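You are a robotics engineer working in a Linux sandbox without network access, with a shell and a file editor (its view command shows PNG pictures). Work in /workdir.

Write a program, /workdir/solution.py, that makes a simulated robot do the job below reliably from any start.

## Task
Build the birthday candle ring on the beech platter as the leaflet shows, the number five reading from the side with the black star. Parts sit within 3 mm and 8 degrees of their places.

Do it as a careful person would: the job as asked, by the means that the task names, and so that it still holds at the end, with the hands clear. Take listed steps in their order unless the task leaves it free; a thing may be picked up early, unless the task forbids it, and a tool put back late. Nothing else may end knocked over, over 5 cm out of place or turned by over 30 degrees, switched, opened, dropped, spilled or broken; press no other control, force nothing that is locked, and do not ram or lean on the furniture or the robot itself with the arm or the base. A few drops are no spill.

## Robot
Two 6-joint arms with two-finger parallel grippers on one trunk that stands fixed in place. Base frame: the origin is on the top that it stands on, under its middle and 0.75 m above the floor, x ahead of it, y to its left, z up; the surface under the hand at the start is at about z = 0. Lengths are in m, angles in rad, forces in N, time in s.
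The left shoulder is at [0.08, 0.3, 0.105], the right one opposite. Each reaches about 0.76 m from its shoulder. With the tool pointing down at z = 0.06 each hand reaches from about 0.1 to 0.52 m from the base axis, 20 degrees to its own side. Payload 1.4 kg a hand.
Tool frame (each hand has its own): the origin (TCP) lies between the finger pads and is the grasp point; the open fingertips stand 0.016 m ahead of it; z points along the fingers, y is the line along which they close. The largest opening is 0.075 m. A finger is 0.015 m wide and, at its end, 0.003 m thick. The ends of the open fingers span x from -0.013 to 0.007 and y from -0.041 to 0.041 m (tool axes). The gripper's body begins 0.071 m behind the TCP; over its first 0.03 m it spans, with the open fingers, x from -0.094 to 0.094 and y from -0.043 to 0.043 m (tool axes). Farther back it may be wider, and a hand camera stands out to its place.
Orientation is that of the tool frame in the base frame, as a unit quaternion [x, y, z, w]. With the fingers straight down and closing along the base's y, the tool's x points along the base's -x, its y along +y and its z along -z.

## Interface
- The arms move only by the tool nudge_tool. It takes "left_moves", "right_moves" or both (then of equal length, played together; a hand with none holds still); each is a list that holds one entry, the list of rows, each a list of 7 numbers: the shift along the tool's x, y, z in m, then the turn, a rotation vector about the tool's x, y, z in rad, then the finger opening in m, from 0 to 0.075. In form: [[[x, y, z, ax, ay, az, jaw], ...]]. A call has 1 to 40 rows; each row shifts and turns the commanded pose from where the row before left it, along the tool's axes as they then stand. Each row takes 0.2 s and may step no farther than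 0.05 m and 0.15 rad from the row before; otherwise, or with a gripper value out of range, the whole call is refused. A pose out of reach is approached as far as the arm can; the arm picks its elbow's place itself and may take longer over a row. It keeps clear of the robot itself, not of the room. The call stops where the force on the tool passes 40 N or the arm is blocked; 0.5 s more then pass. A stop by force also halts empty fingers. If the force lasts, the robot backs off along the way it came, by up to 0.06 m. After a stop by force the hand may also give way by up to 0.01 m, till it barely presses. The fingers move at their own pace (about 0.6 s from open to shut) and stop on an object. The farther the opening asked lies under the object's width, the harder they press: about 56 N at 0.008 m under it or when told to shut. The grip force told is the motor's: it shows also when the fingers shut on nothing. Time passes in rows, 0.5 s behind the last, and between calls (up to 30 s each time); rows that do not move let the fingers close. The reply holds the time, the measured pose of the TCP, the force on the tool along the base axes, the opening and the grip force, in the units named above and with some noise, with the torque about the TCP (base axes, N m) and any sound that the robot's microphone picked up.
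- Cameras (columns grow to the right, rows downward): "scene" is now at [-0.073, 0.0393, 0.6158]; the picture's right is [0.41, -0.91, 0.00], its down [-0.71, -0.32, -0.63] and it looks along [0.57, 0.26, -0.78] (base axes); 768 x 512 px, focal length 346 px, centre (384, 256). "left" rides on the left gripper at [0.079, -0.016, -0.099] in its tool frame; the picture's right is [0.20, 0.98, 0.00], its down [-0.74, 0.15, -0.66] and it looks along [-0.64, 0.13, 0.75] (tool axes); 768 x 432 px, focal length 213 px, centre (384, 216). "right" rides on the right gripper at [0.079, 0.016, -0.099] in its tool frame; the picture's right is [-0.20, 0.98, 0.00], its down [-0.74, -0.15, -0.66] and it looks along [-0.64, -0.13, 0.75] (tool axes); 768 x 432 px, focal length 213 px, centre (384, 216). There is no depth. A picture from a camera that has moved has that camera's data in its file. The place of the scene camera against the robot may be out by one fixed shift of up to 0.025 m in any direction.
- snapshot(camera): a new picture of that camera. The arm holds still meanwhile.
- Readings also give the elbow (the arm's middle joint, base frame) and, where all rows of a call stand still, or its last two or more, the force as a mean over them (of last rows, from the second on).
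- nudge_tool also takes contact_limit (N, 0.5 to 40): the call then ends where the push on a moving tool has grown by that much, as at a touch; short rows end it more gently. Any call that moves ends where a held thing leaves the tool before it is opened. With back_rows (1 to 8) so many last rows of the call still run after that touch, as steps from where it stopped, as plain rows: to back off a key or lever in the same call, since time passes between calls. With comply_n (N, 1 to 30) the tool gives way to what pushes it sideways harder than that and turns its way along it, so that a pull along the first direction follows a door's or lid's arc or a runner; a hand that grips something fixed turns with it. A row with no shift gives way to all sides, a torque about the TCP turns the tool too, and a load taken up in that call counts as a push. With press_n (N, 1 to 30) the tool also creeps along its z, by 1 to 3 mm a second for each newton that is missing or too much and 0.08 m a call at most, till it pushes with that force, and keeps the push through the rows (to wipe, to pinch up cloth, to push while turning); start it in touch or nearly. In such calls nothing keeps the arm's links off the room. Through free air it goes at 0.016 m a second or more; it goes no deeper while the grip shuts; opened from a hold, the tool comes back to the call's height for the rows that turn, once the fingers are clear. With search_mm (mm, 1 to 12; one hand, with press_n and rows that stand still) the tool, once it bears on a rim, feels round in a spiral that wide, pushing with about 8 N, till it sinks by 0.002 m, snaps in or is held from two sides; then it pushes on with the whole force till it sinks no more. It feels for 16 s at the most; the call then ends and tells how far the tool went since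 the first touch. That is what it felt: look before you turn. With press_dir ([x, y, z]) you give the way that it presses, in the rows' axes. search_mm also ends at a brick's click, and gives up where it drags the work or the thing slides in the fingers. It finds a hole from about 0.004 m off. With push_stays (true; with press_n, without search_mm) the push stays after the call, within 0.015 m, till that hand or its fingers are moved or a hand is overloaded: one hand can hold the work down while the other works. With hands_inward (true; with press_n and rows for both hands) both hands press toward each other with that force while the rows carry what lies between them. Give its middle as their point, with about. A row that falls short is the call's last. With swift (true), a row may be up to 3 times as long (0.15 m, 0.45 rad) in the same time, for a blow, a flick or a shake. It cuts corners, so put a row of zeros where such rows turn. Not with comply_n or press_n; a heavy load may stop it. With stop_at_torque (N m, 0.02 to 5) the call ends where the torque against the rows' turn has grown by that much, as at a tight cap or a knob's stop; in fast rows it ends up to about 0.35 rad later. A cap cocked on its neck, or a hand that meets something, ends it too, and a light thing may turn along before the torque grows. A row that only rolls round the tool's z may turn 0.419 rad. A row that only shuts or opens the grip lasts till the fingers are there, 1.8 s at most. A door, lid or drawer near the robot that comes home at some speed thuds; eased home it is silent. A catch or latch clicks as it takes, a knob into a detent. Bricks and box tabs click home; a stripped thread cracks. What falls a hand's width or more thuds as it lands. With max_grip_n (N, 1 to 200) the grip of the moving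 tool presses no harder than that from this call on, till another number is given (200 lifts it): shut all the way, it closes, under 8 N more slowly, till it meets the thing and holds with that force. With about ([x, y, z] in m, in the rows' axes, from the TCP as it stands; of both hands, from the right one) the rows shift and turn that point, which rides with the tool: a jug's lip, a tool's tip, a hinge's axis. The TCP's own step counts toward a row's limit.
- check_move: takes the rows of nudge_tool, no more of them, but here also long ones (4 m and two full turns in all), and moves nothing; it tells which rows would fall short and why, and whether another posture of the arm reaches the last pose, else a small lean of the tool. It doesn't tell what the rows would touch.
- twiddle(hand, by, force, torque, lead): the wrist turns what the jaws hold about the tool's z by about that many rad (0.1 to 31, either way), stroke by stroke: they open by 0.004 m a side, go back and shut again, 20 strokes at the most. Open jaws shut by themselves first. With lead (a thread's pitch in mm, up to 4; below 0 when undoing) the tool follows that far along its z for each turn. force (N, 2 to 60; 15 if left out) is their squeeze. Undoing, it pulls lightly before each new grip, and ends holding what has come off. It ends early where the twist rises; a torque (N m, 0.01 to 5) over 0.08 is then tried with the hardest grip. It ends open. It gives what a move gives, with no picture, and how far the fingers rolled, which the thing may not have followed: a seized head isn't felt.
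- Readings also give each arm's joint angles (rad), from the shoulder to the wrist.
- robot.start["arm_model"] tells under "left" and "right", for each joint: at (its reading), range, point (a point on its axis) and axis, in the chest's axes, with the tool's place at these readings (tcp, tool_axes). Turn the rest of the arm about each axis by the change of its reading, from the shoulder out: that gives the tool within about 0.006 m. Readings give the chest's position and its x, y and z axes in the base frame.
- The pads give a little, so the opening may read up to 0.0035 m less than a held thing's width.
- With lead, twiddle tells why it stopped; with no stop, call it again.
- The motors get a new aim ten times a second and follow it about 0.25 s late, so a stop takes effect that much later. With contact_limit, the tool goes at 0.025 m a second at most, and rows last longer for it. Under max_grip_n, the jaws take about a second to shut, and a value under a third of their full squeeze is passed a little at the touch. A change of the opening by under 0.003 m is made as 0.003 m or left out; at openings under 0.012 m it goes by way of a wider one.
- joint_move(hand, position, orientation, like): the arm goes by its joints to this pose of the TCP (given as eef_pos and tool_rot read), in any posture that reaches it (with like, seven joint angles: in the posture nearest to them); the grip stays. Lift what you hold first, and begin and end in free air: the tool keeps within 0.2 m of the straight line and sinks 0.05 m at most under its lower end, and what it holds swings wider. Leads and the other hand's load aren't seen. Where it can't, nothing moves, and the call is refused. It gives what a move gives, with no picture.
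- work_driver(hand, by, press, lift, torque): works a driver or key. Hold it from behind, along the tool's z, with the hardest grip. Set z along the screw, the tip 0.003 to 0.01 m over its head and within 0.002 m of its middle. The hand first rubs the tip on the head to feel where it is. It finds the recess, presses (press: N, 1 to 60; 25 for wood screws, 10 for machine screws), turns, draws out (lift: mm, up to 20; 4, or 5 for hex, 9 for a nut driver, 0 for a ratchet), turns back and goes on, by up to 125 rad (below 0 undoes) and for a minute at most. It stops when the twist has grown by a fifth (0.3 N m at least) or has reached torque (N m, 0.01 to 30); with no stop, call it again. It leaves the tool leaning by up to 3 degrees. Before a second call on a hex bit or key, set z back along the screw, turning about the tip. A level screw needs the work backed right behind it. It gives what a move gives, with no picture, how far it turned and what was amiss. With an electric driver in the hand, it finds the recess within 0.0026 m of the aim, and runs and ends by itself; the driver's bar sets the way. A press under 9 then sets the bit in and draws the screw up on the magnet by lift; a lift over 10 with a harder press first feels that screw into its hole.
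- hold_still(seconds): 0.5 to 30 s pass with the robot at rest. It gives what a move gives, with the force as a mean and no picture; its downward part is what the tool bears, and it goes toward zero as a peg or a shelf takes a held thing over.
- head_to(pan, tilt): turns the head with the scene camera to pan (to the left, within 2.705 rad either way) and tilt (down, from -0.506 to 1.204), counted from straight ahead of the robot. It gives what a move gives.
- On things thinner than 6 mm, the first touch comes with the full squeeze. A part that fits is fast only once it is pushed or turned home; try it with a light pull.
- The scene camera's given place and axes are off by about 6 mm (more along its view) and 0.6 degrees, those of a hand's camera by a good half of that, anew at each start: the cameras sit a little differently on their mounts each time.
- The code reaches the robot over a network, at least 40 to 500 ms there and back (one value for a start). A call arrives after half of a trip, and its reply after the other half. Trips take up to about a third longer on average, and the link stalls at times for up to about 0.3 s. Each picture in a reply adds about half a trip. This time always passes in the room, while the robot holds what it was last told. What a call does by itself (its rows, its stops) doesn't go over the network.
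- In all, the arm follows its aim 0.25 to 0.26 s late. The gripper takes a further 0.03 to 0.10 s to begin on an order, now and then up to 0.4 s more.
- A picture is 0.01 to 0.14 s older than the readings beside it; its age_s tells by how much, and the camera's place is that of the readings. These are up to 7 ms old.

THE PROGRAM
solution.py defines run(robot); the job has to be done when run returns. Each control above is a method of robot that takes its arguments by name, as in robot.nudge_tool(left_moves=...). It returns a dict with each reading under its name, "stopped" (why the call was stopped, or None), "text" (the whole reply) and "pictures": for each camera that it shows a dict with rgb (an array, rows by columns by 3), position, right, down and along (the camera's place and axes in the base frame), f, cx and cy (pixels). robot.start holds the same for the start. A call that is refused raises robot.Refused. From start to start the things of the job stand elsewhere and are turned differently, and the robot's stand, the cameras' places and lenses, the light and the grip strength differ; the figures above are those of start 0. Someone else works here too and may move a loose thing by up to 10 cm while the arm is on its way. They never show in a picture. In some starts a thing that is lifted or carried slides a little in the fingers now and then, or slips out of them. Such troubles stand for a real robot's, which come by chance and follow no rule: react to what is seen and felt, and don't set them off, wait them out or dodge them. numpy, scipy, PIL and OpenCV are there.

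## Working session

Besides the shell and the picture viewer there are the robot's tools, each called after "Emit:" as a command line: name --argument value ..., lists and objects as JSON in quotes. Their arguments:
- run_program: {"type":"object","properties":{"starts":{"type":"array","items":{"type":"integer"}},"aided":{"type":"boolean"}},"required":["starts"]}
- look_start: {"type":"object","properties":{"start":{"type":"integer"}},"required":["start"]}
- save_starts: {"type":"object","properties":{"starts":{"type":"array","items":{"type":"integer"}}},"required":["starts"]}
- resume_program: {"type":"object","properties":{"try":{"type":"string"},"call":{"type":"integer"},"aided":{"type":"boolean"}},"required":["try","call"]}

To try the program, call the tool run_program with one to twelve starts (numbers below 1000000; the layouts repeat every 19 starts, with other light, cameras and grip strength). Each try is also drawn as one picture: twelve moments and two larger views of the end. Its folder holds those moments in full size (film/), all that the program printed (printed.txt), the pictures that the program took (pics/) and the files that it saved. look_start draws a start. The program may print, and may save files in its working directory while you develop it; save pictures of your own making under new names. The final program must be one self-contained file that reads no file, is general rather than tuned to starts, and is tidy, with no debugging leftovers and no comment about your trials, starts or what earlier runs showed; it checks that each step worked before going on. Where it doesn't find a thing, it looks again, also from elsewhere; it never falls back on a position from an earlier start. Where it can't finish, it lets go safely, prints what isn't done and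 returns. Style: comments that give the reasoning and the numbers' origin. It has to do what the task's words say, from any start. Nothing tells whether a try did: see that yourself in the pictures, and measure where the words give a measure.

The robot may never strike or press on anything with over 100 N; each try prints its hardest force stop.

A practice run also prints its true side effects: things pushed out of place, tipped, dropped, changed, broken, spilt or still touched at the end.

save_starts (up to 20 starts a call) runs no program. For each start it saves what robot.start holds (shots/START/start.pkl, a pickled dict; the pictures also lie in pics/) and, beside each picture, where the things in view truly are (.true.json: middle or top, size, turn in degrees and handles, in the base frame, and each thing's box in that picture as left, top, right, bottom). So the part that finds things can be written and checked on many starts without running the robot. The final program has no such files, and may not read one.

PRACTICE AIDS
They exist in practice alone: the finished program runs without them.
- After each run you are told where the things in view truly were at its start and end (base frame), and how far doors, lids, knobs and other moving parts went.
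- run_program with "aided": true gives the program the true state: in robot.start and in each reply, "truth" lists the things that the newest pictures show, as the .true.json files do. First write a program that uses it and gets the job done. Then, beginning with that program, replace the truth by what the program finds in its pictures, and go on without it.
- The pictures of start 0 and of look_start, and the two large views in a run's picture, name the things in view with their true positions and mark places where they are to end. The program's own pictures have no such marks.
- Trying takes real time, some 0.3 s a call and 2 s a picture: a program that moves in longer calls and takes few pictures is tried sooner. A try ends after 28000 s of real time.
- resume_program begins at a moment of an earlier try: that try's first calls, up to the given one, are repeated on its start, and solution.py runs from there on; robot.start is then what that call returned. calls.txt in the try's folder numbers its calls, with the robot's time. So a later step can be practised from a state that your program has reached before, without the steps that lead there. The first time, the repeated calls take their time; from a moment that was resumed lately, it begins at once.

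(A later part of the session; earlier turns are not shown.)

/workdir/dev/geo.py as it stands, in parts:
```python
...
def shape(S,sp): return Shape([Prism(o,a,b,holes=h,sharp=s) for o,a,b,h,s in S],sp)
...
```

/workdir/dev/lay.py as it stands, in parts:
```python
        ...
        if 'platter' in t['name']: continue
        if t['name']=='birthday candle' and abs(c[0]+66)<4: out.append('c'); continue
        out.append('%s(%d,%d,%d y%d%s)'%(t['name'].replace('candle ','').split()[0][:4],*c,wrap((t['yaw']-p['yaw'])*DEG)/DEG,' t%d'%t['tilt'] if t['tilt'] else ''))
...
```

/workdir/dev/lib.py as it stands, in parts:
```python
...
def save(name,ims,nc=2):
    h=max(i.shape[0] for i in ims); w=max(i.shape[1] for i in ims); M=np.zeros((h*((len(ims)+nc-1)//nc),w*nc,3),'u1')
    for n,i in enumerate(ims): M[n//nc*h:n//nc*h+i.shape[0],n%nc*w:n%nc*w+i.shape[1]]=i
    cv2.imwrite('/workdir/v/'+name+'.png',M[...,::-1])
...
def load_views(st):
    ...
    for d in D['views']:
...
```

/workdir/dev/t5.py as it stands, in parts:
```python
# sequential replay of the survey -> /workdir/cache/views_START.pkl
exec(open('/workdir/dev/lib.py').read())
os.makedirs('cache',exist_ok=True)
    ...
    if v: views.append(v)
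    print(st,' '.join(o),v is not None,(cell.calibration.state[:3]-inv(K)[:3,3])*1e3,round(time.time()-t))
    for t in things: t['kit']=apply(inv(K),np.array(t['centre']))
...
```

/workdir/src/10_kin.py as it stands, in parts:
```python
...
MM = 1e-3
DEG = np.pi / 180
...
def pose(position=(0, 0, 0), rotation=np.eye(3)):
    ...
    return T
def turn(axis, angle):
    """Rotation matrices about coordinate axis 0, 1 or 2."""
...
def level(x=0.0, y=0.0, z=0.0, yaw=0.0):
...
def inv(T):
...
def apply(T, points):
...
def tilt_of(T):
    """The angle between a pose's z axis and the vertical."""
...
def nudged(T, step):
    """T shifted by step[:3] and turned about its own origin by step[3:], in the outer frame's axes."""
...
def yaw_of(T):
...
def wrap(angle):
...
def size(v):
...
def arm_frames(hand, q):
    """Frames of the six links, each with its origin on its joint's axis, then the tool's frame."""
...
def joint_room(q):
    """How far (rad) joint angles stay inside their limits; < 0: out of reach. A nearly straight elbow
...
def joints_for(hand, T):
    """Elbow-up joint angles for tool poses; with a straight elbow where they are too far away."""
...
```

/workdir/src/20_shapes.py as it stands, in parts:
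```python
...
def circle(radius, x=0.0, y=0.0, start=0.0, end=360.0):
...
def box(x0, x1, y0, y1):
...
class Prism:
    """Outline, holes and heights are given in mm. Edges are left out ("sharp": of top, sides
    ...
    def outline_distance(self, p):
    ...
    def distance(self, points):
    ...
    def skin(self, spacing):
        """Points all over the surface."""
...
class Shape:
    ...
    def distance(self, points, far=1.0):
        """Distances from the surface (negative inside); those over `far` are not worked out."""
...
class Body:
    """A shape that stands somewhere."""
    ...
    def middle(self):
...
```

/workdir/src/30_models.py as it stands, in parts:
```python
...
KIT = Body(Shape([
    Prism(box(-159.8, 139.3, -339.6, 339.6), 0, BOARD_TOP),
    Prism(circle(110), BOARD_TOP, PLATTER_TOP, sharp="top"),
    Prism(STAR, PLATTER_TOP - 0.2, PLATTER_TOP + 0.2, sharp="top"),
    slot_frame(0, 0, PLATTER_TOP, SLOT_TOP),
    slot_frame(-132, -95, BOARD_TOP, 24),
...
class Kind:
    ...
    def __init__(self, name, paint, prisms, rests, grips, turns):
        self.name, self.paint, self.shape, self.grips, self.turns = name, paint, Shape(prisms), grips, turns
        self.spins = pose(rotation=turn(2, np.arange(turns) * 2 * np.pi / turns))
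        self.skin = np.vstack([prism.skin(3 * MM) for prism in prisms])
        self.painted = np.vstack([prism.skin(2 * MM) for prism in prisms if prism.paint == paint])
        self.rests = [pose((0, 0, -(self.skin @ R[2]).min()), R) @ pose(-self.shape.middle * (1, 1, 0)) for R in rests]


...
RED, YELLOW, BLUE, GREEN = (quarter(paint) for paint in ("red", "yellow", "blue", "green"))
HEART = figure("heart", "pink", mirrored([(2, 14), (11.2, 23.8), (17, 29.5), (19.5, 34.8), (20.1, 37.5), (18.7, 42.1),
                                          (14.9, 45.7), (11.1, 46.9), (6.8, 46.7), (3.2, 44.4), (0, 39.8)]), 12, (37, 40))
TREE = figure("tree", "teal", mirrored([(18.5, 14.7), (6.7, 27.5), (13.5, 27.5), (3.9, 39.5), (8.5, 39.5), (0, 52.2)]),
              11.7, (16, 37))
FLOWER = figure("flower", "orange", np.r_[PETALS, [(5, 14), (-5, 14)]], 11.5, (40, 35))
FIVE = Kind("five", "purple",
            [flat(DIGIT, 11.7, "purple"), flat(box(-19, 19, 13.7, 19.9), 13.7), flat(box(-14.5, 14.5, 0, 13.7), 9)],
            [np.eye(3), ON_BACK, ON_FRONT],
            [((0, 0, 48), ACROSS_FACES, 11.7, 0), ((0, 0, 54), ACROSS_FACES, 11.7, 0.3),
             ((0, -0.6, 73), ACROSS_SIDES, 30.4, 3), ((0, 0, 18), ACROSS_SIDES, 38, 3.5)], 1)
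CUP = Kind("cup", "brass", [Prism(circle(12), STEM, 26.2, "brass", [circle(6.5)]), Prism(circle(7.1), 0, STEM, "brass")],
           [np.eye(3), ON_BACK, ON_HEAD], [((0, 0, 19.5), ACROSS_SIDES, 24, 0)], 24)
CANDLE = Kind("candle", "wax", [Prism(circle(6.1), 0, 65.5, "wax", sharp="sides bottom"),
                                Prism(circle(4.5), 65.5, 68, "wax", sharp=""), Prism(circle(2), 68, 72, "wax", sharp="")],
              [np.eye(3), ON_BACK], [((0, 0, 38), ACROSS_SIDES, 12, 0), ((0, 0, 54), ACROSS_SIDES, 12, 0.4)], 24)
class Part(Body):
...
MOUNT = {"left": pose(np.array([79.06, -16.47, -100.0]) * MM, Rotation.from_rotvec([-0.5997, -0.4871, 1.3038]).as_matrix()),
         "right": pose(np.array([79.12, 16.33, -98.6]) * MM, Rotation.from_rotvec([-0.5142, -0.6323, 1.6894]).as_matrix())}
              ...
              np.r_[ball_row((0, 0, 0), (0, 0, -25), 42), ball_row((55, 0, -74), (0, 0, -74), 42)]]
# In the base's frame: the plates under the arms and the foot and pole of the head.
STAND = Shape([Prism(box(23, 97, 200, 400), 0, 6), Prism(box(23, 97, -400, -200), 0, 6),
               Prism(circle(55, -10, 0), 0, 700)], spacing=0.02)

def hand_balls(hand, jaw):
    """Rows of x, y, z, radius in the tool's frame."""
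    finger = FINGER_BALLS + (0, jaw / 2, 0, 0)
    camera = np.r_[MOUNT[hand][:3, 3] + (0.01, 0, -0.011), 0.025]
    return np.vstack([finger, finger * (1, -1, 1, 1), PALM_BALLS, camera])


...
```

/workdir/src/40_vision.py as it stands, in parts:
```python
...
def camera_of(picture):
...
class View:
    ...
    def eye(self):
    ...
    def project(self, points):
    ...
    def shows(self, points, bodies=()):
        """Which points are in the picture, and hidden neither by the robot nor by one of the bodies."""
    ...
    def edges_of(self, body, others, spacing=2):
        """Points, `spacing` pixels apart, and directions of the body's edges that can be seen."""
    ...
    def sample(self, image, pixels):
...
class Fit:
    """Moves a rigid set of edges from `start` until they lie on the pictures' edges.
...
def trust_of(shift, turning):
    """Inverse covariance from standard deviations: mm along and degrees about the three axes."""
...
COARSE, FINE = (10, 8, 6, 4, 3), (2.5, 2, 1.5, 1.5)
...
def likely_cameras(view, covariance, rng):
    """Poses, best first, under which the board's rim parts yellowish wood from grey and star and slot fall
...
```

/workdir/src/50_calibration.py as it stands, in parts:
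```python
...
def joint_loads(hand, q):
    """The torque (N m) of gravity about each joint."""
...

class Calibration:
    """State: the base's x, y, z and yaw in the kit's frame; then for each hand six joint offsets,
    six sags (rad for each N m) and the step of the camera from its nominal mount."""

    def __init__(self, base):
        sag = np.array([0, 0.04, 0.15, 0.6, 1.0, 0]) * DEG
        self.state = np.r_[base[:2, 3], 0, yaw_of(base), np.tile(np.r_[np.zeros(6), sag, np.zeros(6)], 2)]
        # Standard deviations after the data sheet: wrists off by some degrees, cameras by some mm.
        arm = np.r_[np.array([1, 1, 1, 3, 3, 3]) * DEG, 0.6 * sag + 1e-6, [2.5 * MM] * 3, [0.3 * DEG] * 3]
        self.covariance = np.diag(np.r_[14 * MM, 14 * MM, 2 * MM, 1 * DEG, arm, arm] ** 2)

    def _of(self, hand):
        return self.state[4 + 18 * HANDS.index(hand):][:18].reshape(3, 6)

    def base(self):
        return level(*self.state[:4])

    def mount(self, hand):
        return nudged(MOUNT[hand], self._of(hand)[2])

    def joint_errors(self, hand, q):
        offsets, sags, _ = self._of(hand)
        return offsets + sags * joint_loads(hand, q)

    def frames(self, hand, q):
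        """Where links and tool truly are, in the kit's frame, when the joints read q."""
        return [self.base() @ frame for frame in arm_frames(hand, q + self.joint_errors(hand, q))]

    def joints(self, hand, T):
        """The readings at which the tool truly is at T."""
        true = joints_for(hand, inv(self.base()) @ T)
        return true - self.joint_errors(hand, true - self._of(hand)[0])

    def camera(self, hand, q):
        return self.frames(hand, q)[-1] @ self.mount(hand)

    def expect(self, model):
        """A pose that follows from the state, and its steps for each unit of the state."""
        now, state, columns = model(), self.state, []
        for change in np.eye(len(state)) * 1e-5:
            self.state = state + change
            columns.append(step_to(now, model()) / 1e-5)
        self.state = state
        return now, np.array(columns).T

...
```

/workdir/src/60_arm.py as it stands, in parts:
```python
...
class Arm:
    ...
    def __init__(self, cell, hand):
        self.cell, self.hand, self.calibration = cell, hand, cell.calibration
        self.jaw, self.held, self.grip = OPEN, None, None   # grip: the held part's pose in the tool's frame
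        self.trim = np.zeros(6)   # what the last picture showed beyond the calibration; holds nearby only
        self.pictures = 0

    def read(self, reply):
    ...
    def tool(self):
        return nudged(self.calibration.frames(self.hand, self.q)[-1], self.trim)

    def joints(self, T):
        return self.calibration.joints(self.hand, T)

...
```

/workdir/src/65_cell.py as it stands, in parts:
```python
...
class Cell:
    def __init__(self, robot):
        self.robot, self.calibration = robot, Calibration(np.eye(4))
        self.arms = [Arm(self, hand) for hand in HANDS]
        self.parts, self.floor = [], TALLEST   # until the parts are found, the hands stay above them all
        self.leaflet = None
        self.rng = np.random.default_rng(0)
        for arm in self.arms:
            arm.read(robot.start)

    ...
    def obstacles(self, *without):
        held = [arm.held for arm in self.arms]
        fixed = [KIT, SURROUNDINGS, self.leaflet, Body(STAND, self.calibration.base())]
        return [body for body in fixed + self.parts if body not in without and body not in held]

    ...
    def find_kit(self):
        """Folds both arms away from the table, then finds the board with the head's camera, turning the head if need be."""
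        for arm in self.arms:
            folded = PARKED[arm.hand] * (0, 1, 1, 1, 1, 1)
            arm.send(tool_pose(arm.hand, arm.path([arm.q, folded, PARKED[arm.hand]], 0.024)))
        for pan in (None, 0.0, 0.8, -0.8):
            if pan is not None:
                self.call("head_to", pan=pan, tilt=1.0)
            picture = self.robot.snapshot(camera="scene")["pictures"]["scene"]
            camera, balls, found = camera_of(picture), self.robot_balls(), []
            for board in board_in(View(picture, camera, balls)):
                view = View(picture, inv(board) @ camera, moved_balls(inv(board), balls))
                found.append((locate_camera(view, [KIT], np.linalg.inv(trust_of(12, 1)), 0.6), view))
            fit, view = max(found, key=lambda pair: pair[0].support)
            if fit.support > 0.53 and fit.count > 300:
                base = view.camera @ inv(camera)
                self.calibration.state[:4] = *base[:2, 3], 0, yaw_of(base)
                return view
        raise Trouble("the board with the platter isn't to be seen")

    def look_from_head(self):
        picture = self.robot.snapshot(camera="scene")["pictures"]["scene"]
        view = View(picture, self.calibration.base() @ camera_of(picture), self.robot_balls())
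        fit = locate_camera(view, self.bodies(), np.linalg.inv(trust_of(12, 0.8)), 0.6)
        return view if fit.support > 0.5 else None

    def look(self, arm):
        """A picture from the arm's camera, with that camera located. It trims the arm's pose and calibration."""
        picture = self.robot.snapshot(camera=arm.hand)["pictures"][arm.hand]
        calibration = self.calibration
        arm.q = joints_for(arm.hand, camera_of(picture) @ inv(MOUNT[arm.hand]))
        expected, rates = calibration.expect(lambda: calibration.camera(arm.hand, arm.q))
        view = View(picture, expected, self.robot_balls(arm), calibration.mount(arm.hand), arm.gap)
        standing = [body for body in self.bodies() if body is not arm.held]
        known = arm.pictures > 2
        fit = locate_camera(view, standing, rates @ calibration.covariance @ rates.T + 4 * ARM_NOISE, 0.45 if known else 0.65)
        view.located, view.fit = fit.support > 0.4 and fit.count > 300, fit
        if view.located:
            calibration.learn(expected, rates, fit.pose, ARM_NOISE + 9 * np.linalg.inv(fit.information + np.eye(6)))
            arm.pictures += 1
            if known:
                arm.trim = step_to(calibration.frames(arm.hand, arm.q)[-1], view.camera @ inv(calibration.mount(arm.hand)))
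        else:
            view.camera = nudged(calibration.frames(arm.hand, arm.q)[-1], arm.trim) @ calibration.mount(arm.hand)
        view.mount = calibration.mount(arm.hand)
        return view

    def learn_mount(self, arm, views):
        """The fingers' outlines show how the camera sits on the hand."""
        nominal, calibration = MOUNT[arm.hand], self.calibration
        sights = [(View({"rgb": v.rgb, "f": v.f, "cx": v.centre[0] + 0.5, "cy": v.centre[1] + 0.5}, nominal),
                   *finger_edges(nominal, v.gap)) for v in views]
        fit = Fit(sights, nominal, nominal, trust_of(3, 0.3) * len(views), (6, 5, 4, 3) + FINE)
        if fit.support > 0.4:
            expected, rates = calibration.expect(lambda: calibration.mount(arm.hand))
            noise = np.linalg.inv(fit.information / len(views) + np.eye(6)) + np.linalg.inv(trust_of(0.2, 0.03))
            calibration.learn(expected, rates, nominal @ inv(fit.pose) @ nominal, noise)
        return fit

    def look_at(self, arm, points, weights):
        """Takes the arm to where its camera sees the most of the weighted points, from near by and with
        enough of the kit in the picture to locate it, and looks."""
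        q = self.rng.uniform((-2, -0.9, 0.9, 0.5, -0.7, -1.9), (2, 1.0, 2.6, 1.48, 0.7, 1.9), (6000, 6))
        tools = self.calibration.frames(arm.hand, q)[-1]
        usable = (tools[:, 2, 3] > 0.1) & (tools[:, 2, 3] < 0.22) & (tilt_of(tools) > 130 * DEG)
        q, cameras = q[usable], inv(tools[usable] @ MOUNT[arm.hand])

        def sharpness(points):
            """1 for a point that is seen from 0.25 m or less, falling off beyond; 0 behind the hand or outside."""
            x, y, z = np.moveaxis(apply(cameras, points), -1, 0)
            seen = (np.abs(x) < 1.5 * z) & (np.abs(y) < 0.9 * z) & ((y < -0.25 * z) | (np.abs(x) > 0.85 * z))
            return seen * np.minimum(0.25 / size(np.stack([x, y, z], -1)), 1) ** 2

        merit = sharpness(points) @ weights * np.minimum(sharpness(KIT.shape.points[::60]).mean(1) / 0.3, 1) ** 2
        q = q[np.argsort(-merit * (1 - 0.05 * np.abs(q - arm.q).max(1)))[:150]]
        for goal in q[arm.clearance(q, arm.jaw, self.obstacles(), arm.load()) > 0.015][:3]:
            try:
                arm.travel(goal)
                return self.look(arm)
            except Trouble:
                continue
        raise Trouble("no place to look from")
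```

```bash
cd /workdir; python3 - <<'E'
s=open('src/50_calibration.py').read()
a=s.index('class Calibration'); b=s.index('    def expect')
new='''class Calibration:
    """State: the arm's base in the kit's frame (x, y, z, yaw), six joint offsets, six sags (rad for
    each N m) and the step of the camera from its nominal mount."""

    def __init__(self, hand, base):
        sag = np.array([0, 0.05, 0.13, 0.5, 0.6, 0]) * DEG
        self.hand, self.state = hand, np.r_[base[:2, 3], 0, yaw_of(base), np.zeros(6), sag, np.zeros(6)]
        # Standard deviations after the data sheet: wrists off by some degrees, cameras by some mm.
        self.covariance = np.diag(np.r_[15 * MM, 15 * MM, 2 * MM, np.array([1, 0.7, 0.7, 0.7, 3, 3, 3]) * DEG,
                                        0.6 * sag + 1e-6, [3.5 * MM] * 3, [0.3 * DEG] * 3] ** 2)

    def base(self):
        return level(*self.state[:4])

    def mount(self):
        return nudged(MOUNT[self.hand], self.state[16:])

    def joint_errors(self, q):
        return self.state[4:10] + self.state[10:16] * joint_loads(self.hand, q)

    def frames(self, q):
        """Where links and tool truly are, in the kit's frame, when the joints read q."""
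        return [self.base() @ frame for frame in arm_frames(self.hand, q + self.joint_errors(q))]

    def joints(self, T):
        """The readings at which the tool truly is at T."""
        true = joints_for(self.hand, inv(self.base()) @ T)
        return true - self.joint_errors(true - self.state[4:10])

    def room(self, q):
        """The limits hold for the readings and for the true angles alike."""
        return np.minimum(joint_room(q), joint_room(q + self.joint_errors(q)) + 0.03)

    def camera(self, q):
        return self.frames(q)[-1] @ self.mount()

'''
open('src/50_calibration.py','w').write(s[:a]+new+s[b:])
s=open('src/60_arm.py').read()
s=s.replace("self.cell, self.hand, self.calibration = cell, hand, cell.calibration","self.cell, self.hand, self.calibration = cell, hand, Calibration(hand, np.eye(4))")
s=s.replace("self.calibration.frames(self.hand, ","self.calibration.frames(").replace("self.calibration.joints(self.hand, T)","self.calibration.joints(T)")
open('src/60_arm.py','w').write(s)
s=open('src/65_cell.py').read()
s=s.replace("self.robot, self.calibration = robot, Calibration(np.eye(4))","self.robot, self.base = robot, np.eye(4)   # base: the robot's place as the head's camera tells it")
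s=s.replace("Body(STAND, self.calibration.base())","Body(POLE, self.base)")
s=s.replace("""                base = view.camera @ inv(camera)
                self.calibration.state[:4] = *base[:2, 3], 0, yaw_of(base)
""","""                self.base = view.camera @ inv(camera)
                for arm in self.arms:
                    arm.calibration = Calibration(arm.hand, self.base)
""")
s=s.replace("self.calibration.base() @ camera_of(picture)","self.base @ camera_of(picture)").replace("calibration = self.calibration\n","calibration = arm.calibration\n").replace("MOUNT[arm.hand], self.calibration","MOUNT[arm.hand], arm.calibration")
s=s.replace("calibration.camera(arm.hand, ","calibration.camera(").replace("lambda: calibration.mount(arm.hand)","calibration.mount").replace("calibration.mount(arm.hand)","calibration.mount()").replace("self.calibration.frames(arm.hand, ","arm.calibration.frames(").replace("calibration.frames(arm.hand, ","calibration.frames(")
open('src/65_cell.py','w').write(s)
s=open('src/30_models.py').read()
a=s.index("# In the base's frame"); b=s.index("def hand_balls")
s=s[:a]+"POLE = Shape([Prism(circle(65, -10, 0), 0, 700)], spacing=0.02)   # the head's, in the base frame\n\n\n"+s[b:]
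open('src/30_models.py','w').write(s)
E
sed -i 's/cell.calibration.state/arm.calibration.state/' dev/t5.py
export OMP_NUM_THREADS=1 OPENBLAS_NUM_THREADS=1; python3 dev/t5.py $(seq 19 28) > /tmp/a.txt & python3 dev/t5.py $(seq 29 37) > /tmp/b.txt; wait; cat /tmp/a.txt /tmp/b.txt | cut -c1-90 | grep -E '!|False|Err'
cat > dev/t7.py <<'E'
exec(open('/workdir/dev/lib.py').read())
import matplotlib; matplotlib.use('Agg'); import matplotlib.pyplot as plt
KN={'red ring quarter':RED,'yellow ring quarter':YELLOW,'blue ring quarter':BLUE,'green ring quarter':GREEN,'heart figure':HEART,'tree figure':TREE,'flower figure':FLOWER,'number five':FIVE,'candle cup':CUP,'birthday candle':CANDLE}
S={}
for st in range(19,38):
    vs,things,K=load_views(st); parts=[]
    for t in things:
        if t['name'] in KN and t['tilt']<3:
            k=KN[t['name']]; T=level(*t['kit'][:2],t['foot_top_z'][0],t['yaw']*DEG-yaw_of(K)+90*DEG)
            if 'quarter' in t['name']: T=T@pose((.0035,0,0))
            parts.append(Part(k,T))
    for v in vs:
        L=np.log(cv2.GaussianBlur(v.rgb.astype('f4'),(0,0),.7)+8)
        g=np.mgrid[-.15:.13:.008,-.33:.33:.008,.011:.012].reshape(3,-1).T; g=g[v.shows(g,[KIT,*parts])]
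        if len(g)<200: continue
        B=v.sample(L,v.project(g)[None])[0]; w=np.median(B,0); c=lambda X:np.c_[X[:,0]-X[:,1],X[:,1]-X[:,2],X.mean(1)]; w=np.median(c(B),0)
        S.setdefault('board',[]).append(c(B)[::20]-w); S.setdefault('w',[]).append(w[None])
        g=np.mgrid[-.28:-.18:.01,.15:.33:.01,0:.001].reshape(3,-1).T; g=g[v.shows(g,[KIT,*parts])]
        if len(g): S.setdefault('table',[]).append(c(v.sample(L,v.project(g)[None])[0])[::3]-w)
        for p in parts:
            P=apply(p.pose,p.kind.painted); P=P[v.shows(P,[KIT,*parts])]
            if len(P)>40 and size(p.middle-v.eye)<.4:
                px=v.project(P); px=px.mean(0)+.6*(px-px.mean(0)) if p.kind in(CANDLE,) else px
                S.setdefault(p.kind.paint,[]).append(c(v.sample(L,px[None])[0])[::len(P)//20]-w)
fig,ax=plt.subplots(1,2,figsize=(16,8))
col=dict(board='tan',table='grey',red='red',yellow='gold',blue='blue',green='lime',pink='magenta',teal='teal',orange='orange',purple='purple',brass='brown',wax='black')
for k in col:
    X=np.vstack(S[k]); print(k,len(X),np.percentile(X,[25,50,75],axis=0).T.round(2).tolist()); X=X[::len(X)//1500+1]
    ax[0].plot(X[:,0],X[:,1],'.',ms=2,color=col[k])
    if k in('board','table','brass','wax','yellow'): ax[1].plot(X[:,2],X[:,1],'.',ms=2,color=col[k])
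print(np.percentile(np.vstack(S['w']),[0,10,50,90,100],axis=0))
plt.tight_layout(); plt.savefig('v/a.png',dpi=90)
E
python3 dev/t7.py
```

```text
25 0.53/0.0 0.55/0.0 0.53/0.0 0.52/0.6 0.57/0.7 0.51/1.4 0.55/0.4 0.63/1.7 False [-7.33  1
26 0.55/0.0 0.40!0.0 0.42/0.0 0.36!0.0 0.56/0.0 0.43/1.9 0.55/3.7 0.40!3.7 True [10.81 -2.Traceback (most recent call last):
  File "/workdir/dev/t7.py", line 2, in <module>
    import matplotlib; matplotlib.use('Agg'); import matplotlib.pyplot as plt
    ^^^^^^^^^^^^^^^^^
ModuleNotFoundError: No module named 'matplotlib'
```

```bash
cd /workdir; python3 - <<'E'
s=open('dev/t7.py').read()
s=s.replace("import matplotlib; matplotlib.use('Agg'); import matplotlib.pyplot as plt\n","")
a=s.index("fig,ax=")
s=s[:a]+'''M=np.full((800,1500,3),255,'u1')
col=dict(board=(210,180,140),table=(128,128,128),red=(255,0,0),yellow=(230,210,0),blue=(0,0,255),green=(0,220,0),pink=(255,0,255),teal=(0,150,150),orange=(255,140,0),purple=(120,0,160),brass=(140,60,20),wax=(0,0,0))
for x in np.arange(-2,2.1,.5): cv2.line(M,(int(400+x*180),0),(int(400+x*180),800),(220,220,220)); cv2.line(M,(0,int(400-x*180)),(800,int(400-x*180)),(220,220,220)); cv2.line(M,(int(1200+x*300),0),(int(1200+x*300),800),(220,220,255)); cv2.line(M,(820,int(500-x*400)),(1500,int(500-x*400)),(220,220,255))
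for k in col:
    X=np.vstack(S[k]); print(k,len(X),np.percentile(X,[25,50,75],axis=0).T.astype(float).round(2).tolist()); X=X[::len(X)//1500+1]
    for a,b,c in X:
        cv2.circle(M,(int(400+a*180),int(400-b*180)),1,col[k],-1)
        if k in('board','table','brass','wax','yellow'): cv2.circle(M,(int(1200+c*300),int(500-b*400)),1,col[k],-1)
print(np.percentile(np.vstack(S['w']),[0,10,50,90,100],axis=0)); save('a',[M],1)
'''
open('dev/t7.py','w').write(s)
E
python3 dev/t7.py
```

```text
board 8250 [[-0.02, -0.0, 0.02], [-0.03, -0.0, 0.03], [-0.17, -0.0, 0.13]]
table 3417 [[-0.19, -0.18, -0.17], [-0.33, -0.32, -0.31], [0.2, 0.34, 0.42]]
red 1743 [[0.54, 0.91, 1.08], [-0.38, -0.28, -0.13], [-0.88, -0.56, -0.42]]
yellow 356 [[0.03, 0.04, 0.07], [0.69, 0.92, 1.01], [-0.34, -0.07, 0.01]]
blue 670 [[-0.9, -0.73, -0.47], [-0.82, -0.76, -0.63], [-0.84, -0.38, -0.23]]
green 1260 [[-1.02, -0.91, -0.63], [0.12, 0.15, 0.18], [-0.75, -0.46, -0.38]]
pink 1826 [[0.25, 0.45, 0.69], [-0.79, -0.57, -0.39], [-0.34, -0.18, 0.03]]
teal 1605 [[-1.03, -0.7, -0.33], [-0.28, -0.25, -0.19], [-0.62, -0.44, -0.16]]
orange 1158 [[0.13, 0.33, 0.52], [-0.15, 0.07, 0.27], [-0.54, -0.23, 0.1]]
purple 1226 [[0.06, 0.13, 0.19], [-0.98, -0.82, -0.6], [-0.51, -0.33, -0.14]]
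brass 4343 [[0.04, 0.08, 0.15], [0.16, 0.35, 0.49], [-0.49, -0.29, -0.13]]
wax 10213 [[-0.07, -0.05, -0.03], [-0.0, 0.03, 0.06], [-0.08, 0.04, 0.18]]
[[0.08 0.18 4.33]
 [0.13 0.3  4.57]
 [0.15 0.33 4.7 ]
 [0.18 0.36 4.84]
 [0.22 0.4  5.  ]]
```

View /workdir/v/a.png

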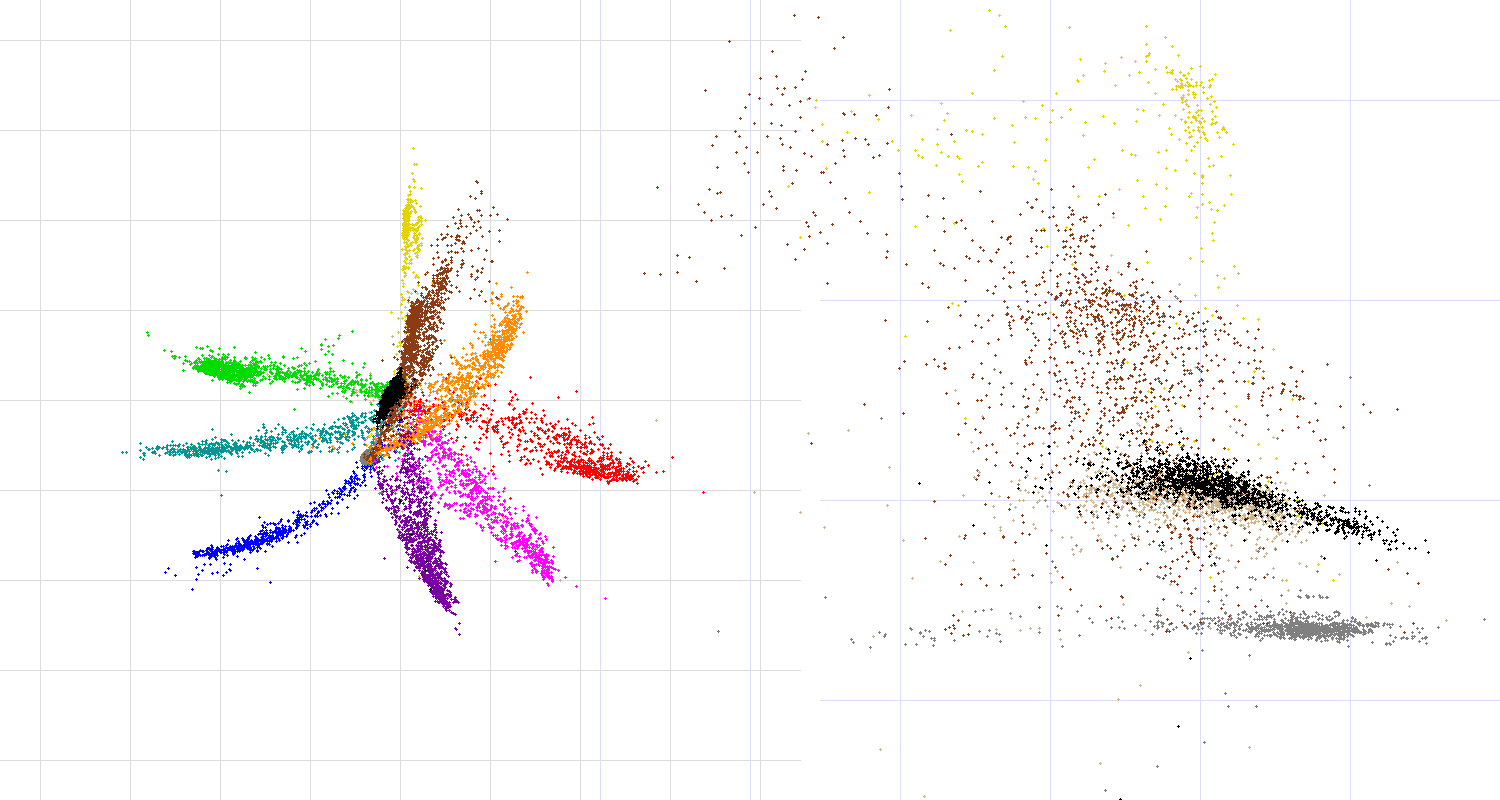

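```bash
cd /workdir; cat > src/45_finding.py <<'E'


# ======================================================================================
# Finding parts. Several pictures vote on where in space each paint is; the poses that fill
# those places best are then fitted by their edges, and the edges decide.
# ======================================================================================

# Colours are taken as log(red/green) and log(green/blue), which light and shade leave alone. A camera's
# cast is taken out by the board, which lies at BOARD_COLOUR from grey. Paints: hue and its spread
# (degrees) and distance from grey, as measured in the hand cameras' pictures.
BOARD_COLOUR = np.array([0.17, 0.32])
PAINTS = {"red": (-4, 7, 1.2), "orange": (41, 5, 0.95), "brass": (71, 5, 0.86), "wax": (71.5, 3, 0.37),
          "yellow": (81, 4, 1.25), "green": (148, 9, 0.88), "teal": (177, 9, 0.85), "blue": (214, 9, 0.82),
          "purple": (297, 9, 0.78), "pink": (328, 8, 1.02)}
BOARD_POINTS = np.mgrid[-0.15:0.135:0.01, -0.33:0.335:0.01, 0.011:0.012].reshape(3, -1).T


class Colours:
    """How much each pixel of a located view looks like each paint, from 0 to 1."""

    def __init__(self, view, bodies, cast):
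        logs = np.log(cv2.GaussianBlur(view.rgb.astype(np.float32), (0, 0), 0.7) + 8)
        chroma = logs[..., :2] - logs[..., 1:]
        board = view.project(BOARD_POINTS[view.shows(BOARD_POINTS, bodies)])
        self.cast = np.median(view.sample(chroma, board[None])[0], 0) - BOARD_COLOUR if len(board) > 150 else cast
        self.strength, self.hue = cv2.cartToPolar(*(chroma[..., k] - np.float32(self.cast[k]) for k in (0, 1)))

    def __getitem__(self, paint):
        hue, spread, strength = PAINTS[paint]
        off = (wrap(self.hue - hue * DEG) / (spread * DEG)) ** 2 + ((self.strength / strength - 1) / 0.22) ** 2
        return np.minimum(1.5 * np.exp(-0.5 * off), 1)


def sharpness(view, points):
    """1 where a pixel covers 1.2 mm or less, falling off with the pixel's area."""
    return np.minimum(1.2 * MM * view.f / size(points - view.eye), 1) ** 2


def presence(part, view, bodies):
    """How much of the part is in sight (weighed by sharpness), and how much of that shows its paint."""
    points = apply(part.pose, part.kind.core)
    points = points[view.shows(points, [body for body in bodies if body is not part])]
    if not len(points):
        return 0.0, 0.0
    paint = view.sample(view.colours[part.kind.paint], view.project(points)[None]).mean()
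    return len(points) / len(part.kind.core) * sharpness(view, part.middle), paint


def fit_part(part, views, bodies, trust, reaches, guess=None):
    sights = [(view, *view.edges_of(part, bodies)) for view in views]
    centre = pose(part.shape.middle)   # turning about the middle keeps shift and turn apart
    fit = Fit(sights, part.pose @ centre, (part.pose if guess is None else guess) @ centre, trust, reaches)
    fit.pose = fit.pose @ inv(centre)
    return fit


def height_map(points, bodies):
    """The height of the top that lies under each point; all tops are level prisms or nearly so."""
    heights = np.zeros(len(points))
    for body in bodies:
        for prism in body.shape.prisms:
            local = apply(inv(body.pose @ prism.frame), points)
            top = body.pose[2, 3] + prism.box[1, 2]
            heights = np.maximum(heights, top * (prism.outline_distance(local) < 0))
    return heights


class Votes:
    """The share of the pictures that show each paint at each voxel over and around the board."""

    STEP, CORNER = 0.005, np.array([-0.32, -0.43, 0.0025])
    VOXELS = (np.stack(np.mgrid[:106, :172, :20], -1) * STEP + CORNER).astype(np.float32)

    def __init__(self, paints):
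        self.views, self.seen = [], np.zeros(self.VOXELS.shape[:3], np.float32)
        self.sums = {paint: self.seen.copy() for paint in paints}

    def add(self, view):
        height, width = view.rgb.shape[:2]
        rays = view.rays(np.stack(np.meshgrid(np.arange(2, width, 4), np.arange(2, height, 4)), -1).reshape(-1, 2))
        ground = view.eye + rays * (view.eye[2] - 0.03) / np.maximum(-rays[:, 2:], 0.05)
        free = cv2.resize(view.shows(ground).reshape(height // 4, -1).astype(np.float32), (width, height))
        voxels = self.VOXELS.reshape(len(self.VOXELS), -1, 3)
        pixels = view.project(voxels).astype(np.float32)
        weights = (view.sample(free, pixels) * sharpness(view, voxels)).reshape(self.seen.shape)
        self.seen += weights
        for paint, total in self.sums.items():
            total += weights * view.sample(view.colours[paint], pixels).reshape(self.seen.shape)
        self.views.append(view)

    def share(self, paint, points):
        index = np.clip(((points - self.CORNER) / self.STEP + 0.5).astype(int), 0, np.array(self.seen.shape) - 1)
        index = tuple(np.moveaxis(index, -1, 0))
        return self.sums[paint][index] / (self.seen[index] + 0.05)

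    def guesses(self, kind, floors, taken):
        """Poses in every way of resting that the kind has, with the share of their volume that has its paint."""
        marked = (self.sums[kind.paint] > 0.5 * (self.seen + 0.05)).any(2).astype(np.uint8)
        spots = self.VOXELS[cv2.dilate(marked, np.ones((3, 3), np.uint8)) > 0, 0] * (1, 1, 0)
        for part in taken:
            spots = spots[part.distance(np.c_[spots[:, :2], np.full(len(spots), part.middle[2])], 0.01) > 0.003]
        spots[:, 2] = height_map(spots, floors)
        poses = []
        for rest in kind.rests:
            upright = abs(rest[2, 2]) > 0.9
            yaws = np.arange(0, 360 / (kind.turns if upright else 1), 15) * DEG
            poses.append((pose(spots[:, None], turn(2, yaws)) @ rest).reshape(-1, 4, 4))
        poses = np.concatenate(poses)
        poses = poses[self.share(kind.paint, apply(poses, kind.core[::8])).mean(1) > 0.25]
        return poses, self.share(kind.paint, apply(poses, kind.core)).mean(1)

    def find(self, kind, count, bodies):
        """Up to `count` parts of the kind that aren't among the bodies yet."""
        parts = [body for body in bodies if isinstance(body, Part)]
        poses, shares = self.guesses(kind, [KIT] + [part for part in parts if part.place and part.kind.turns == 1], parts)
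        found = []
        for _ in range(count + 6):
            if len(found) == count or not len(poses) or shares.max() < 0.35:
                break
            middles = apply(poses, kind.shape.middle[None])[:, 0]
            here = size(middles - middles[shares.argmax()]) < 0.8 * kind.shape.radius
            part = self.best_fit(kind, poses[here][np.argsort(-shares[here])], bodies + found)
            if part:
                found.append(part)
                here |= part.distance(middles, 0.01) < 0.006
            poses, shares = poses[~here], shares[~here]
        return found

    def best_fit(self, kind, poses, bodies):
        """Fits the best guess of each of several attitudes; returns the part if it is beyond doubt."""
        part = Part(kind, poses[0])
        views = sorted(self.views, key=lambda view: -presence(part, view, bodies)[0])[:4]
        trials = []
        for _ in range(8):
            if len(poses):
                part.pose = poses[0]
                part.pose = fit_part(part, views, bodies, trust_of((5, 5, 3), (4, 4, 10)), (5, 4, 3, 2.5, 2)).pose
                trials.append(fit_part(part, views, bodies, trust_of((3, 3, 2), (3, 3, 5)), FINE[1:]))
                alike = np.einsum("nij,sij->ns", poses[:, :3, :3], (poses[0] @ kind.spins)[:, :3, :3]).max(1)
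                poses = poses[alike < 1 + 2 * np.cos(35 * DEG)]
        fit = max(trials, key=lambda fit: fit.support * fit.count ** 0.3)
        part.pose, part.fit, part.trials = fit.pose, fit, sorted(t.support for t in trials)
        sight, paint = np.array([presence(part, view, bodies) for view in views]).T
        part.paint = sight @ paint / max(sight.sum(), 1e-6)
        if fit.support > 0.3 and part.paint > 0.35:
            return part
E
python3 - <<'E'
s=open('/workdir/src/30_models.py').read()
s=s.replace("""        self.painted = np.vstack([prism.skin(2 * MM) for prism in prisms if prism.paint == paint])
""","""        points = np.random.default_rng(0).uniform(self.shape.low, self.shape.high, (4000, 3))
        depth = np.min([prism.distance(points) for prism in prisms if prism.paint == paint], 0)
        self.core = points[depth < -1.5 * MM][:80]   # well inside the painted volume
""")
open('/workdir/src/30_models.py','w').write(s)
E
cat >> dev/lib.py <<'E'
KN={'red ring quarter':RED,'yellow ring quarter':YELLOW,'blue ring quarter':BLUE,'green ring quarter':GREEN,'number five':FIVE,'heart figure':HEART,'tree figure':TREE,'flower figure':FLOWER,'candle cup':CUP,'birthday candle':CANDLE}
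E
cat > dev/t8.py <<'E'
exec(open('/workdir/dev/lib.py').read())
for st in map(int,sys.argv[1:]):
    vs,things,K=load_views(st); t=time.time(); votes=Votes(PAINTS); cast=np.zeros(2)
    for v in vs:
        v.colours=Colours(v,[KIT],cast); cast=v.colours.cast
        if v.located: votes.add(v)
    t1=time.time()-t; parts=[]
    for k in KN.values(): parts+=votes.find(k,5 if k in(CUP,CANDLE) else 1,[KIT,*parts])
    print('start',st,len(parts),'%.1f %.1f'%(t1,time.time()-t))
    for p in parts:
        c=[t for t in things if KN.get(t['name']) is p.kind]; t=min(c,key=lambda t:size(t['kit']-p.middle)) if c else None
        print('  ',st,p.kind.name[:6].ljust(6),'%.2f %.2f %4d paint %.2f'%(p.fit.support,(p.trials[-2:])[0],p.fit.count,p.paint),(p.middle*1e3).round(),'tilt %.0f'%(tilt_of(p.pose)/DEG),t and ((p.middle-t['kit'])*1e3).round(1),t and t['tilt'],t and p.kind.turns<3 and round(wrap((yaw_of(p.pose)-t['yaw']*DEG+yaw_of(K)-np.pi/2)*p.kind.turns)/DEG/p.kind.turns))
    pickle.dump([(p.kind.name,p.pose) for p in parts],open(f'cache/parts_{st}.pkl','wb'))
E
python3 dev/t8.py 22 30
```

```text
start 22 18 2.2 8.8
   22 red qu 0.83 0.31  958 paint 0.79 [  13. -235.   20.] tilt 0 [-0.5 -0.1  0.1] 0 0
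   22 yellow 0.86 0.30  792 paint 0.96 [ 93. 235.  20.] tilt 0 [-0.3  0.5  0. ] 0 0
   22 blue q 0.92 0.48  749 paint 0.83 [  93. -235.   20.] tilt 0 [-0.3 -0.2  0. ] 0 0
   22 green  0.91 0.39  786 paint 0.93 [ 13. 235.  20.] tilt 0 [-0.2  0.4  0. ] 0 0
   22 five   0.69 0.69  369 paint 0.99 [-220.  193.   39.] tilt 0 [-0.1  0.6 -0.1] 0 0
   22 heart  0.64 0.46  401 paint 0.79 [  71. -136.   34.] tilt 1 [ 0.1 -0.1  0.1] 0 0
   22 tree   0.73 0.73  580 paint 0.77 [-132. -243.   37.] tilt 0 [-0.2 -0.  -0.7] 0 0
   22 flower 0.55 0.33  413 paint 0.77 [-131. -316.   36.] tilt 3 [ 1.2 -0.3  0.2] 0 4
   22 cup    0.80 0.61  160 paint 0.83 [-162.  374.   11.] tilt 87 [ 0.2  2.5 -1.3] 90 False
   22 cup    0.80 0.37  345 paint 0.82 [-137.  217.   24.] tilt 0 [0.1 0.3 0.3] 0 False
   22 cup    0.64 0.62  232 paint 0.65 [-183.  116.   12.] tilt 90 [-0.2  0.2 -0.4] 90 False
   22 cup    0.73 0.71  237 paint 0.74 [164.  32.  11.] tilt 88 [ 1.3  0.5 -1.4] 90 False
   22 cup    0.76 0.48  209 paint 0.62 [-110.  318.   24.] tilt 0 [0.2 0.2 0.4] 0 False
   22 candle 0.80 0.33  183 paint 0.83 [ -66. -272.   47.] tilt 0 [-0.4  0.   0. ] 0 False
   22 candle 0.84 0.57  167 paint 0.77 [ -66. -316.   47.] tilt 0 [-0.4  0.1 -0. ] 0 False
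   22 candle 0.80 0.49  173 paint 0.72 [ -66. -228.   47.] tilt 0 [-0.3 -0.1  0. ] 0 False
   22 candle 0.69 0.36  170 paint 0.72 [ -66. -184.   47.] tilt 0 [-0.2 -0.1 -0. ] 0 False
   22 candle 0.74 0.39  176 paint 0.63 [ -66. -140.   47.] tilt 1 [-0.2 -0.   0. ] 0 False
start 30 18 2.5 11.4
   30 red qu 0.57 0.30  779 paint 0.92 [  65. -176.   20.] tilt 0 [13.2  4.  -0. ] 0 -9
   30 yellow 0.87 0.35  851 paint 0.95 [ 93. 235.  20.] tilt 0 [-1.5  1.   0.1] 0 0
   30 blue q 0.89 0.50  722 paint 0.92 [ 157. -287.   18.] tilt 8 [1.3 1.6 0. ] 7 0
   30 green  0.89 0.43 1008 paint 0.97 [ 12. 235.  20.] tilt 0 [-1.7  0.3  0.3] 0 0
   30 five   0.72 0.44  814 paint 0.93 [-132.  -95.   50.] tilt 0 None None None
   30 heart  0.59 0.24  688 paint 0.96 [-132. -170.   35.] tilt 0 [ 0.9 -1.2  0.6] 0 0
   30 tree   0.63 0.62  590 paint 0.74 [-132. -243.   38.] tilt 1 [ 0.9 -1.1 -0.1] 0 -1
   30 flower 0.39 0.37  495 paint 0.76 [-133. -314.   36.] tilt 5 [ 0.5  0.7 -0.3] 0 -2
   30 cup    0.87 0.42  344 paint 0.90 [-198.  165.   13.] tilt 0 [-1.3 -0.5 -0.3] 0 False
   30 cup    0.79 0.33  478 paint 0.85 [-138.  179.   24.] tilt 1 [-0.8 -0.1  0.2] 0 False
   30 cup    0.80 0.40  388 paint 0.81 [-155.  293.   24.] tilt 1 [-1.9 -0.1  0.3] 0 False
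   30 cup    0.76 0.44  301 paint 0.62 [-185.  353.   13.] tilt 1 [-2.4 -0.7  0.4] 0 False
   30 cup    0.77 0.32  416 paint 0.89 [-159.  105.   24.] tilt 0 [-0.7 -0.7  0.3] 0 False
   30 candle 0.69 0.69  205 paint 0.60 [ -67. -315.   56.] tilt 0 [0.7 0.5 9.5] 0 False
   30 candle 0.76 0.40  126 paint 0.63 [ -67. -272.   47.] tilt 0 [0.7 0.3 0. ] 0 False
   30 candle 0.70 0.25  184 paint 0.47 [ -66. -184.   47.] tilt 0 [ 1. -0.  0.] 0 False
   30 candle 0.71 0.42  157 paint 0.40 [ -66. -228.   47.] tilt 1 [ 0.7 -0.1  0. ] 0 False
   30 candle 0.84 0.17  179 paint 0.42 [ -66. -140.   47.] tilt 0 [ 0.3 -0.   0. ] 0 False
```

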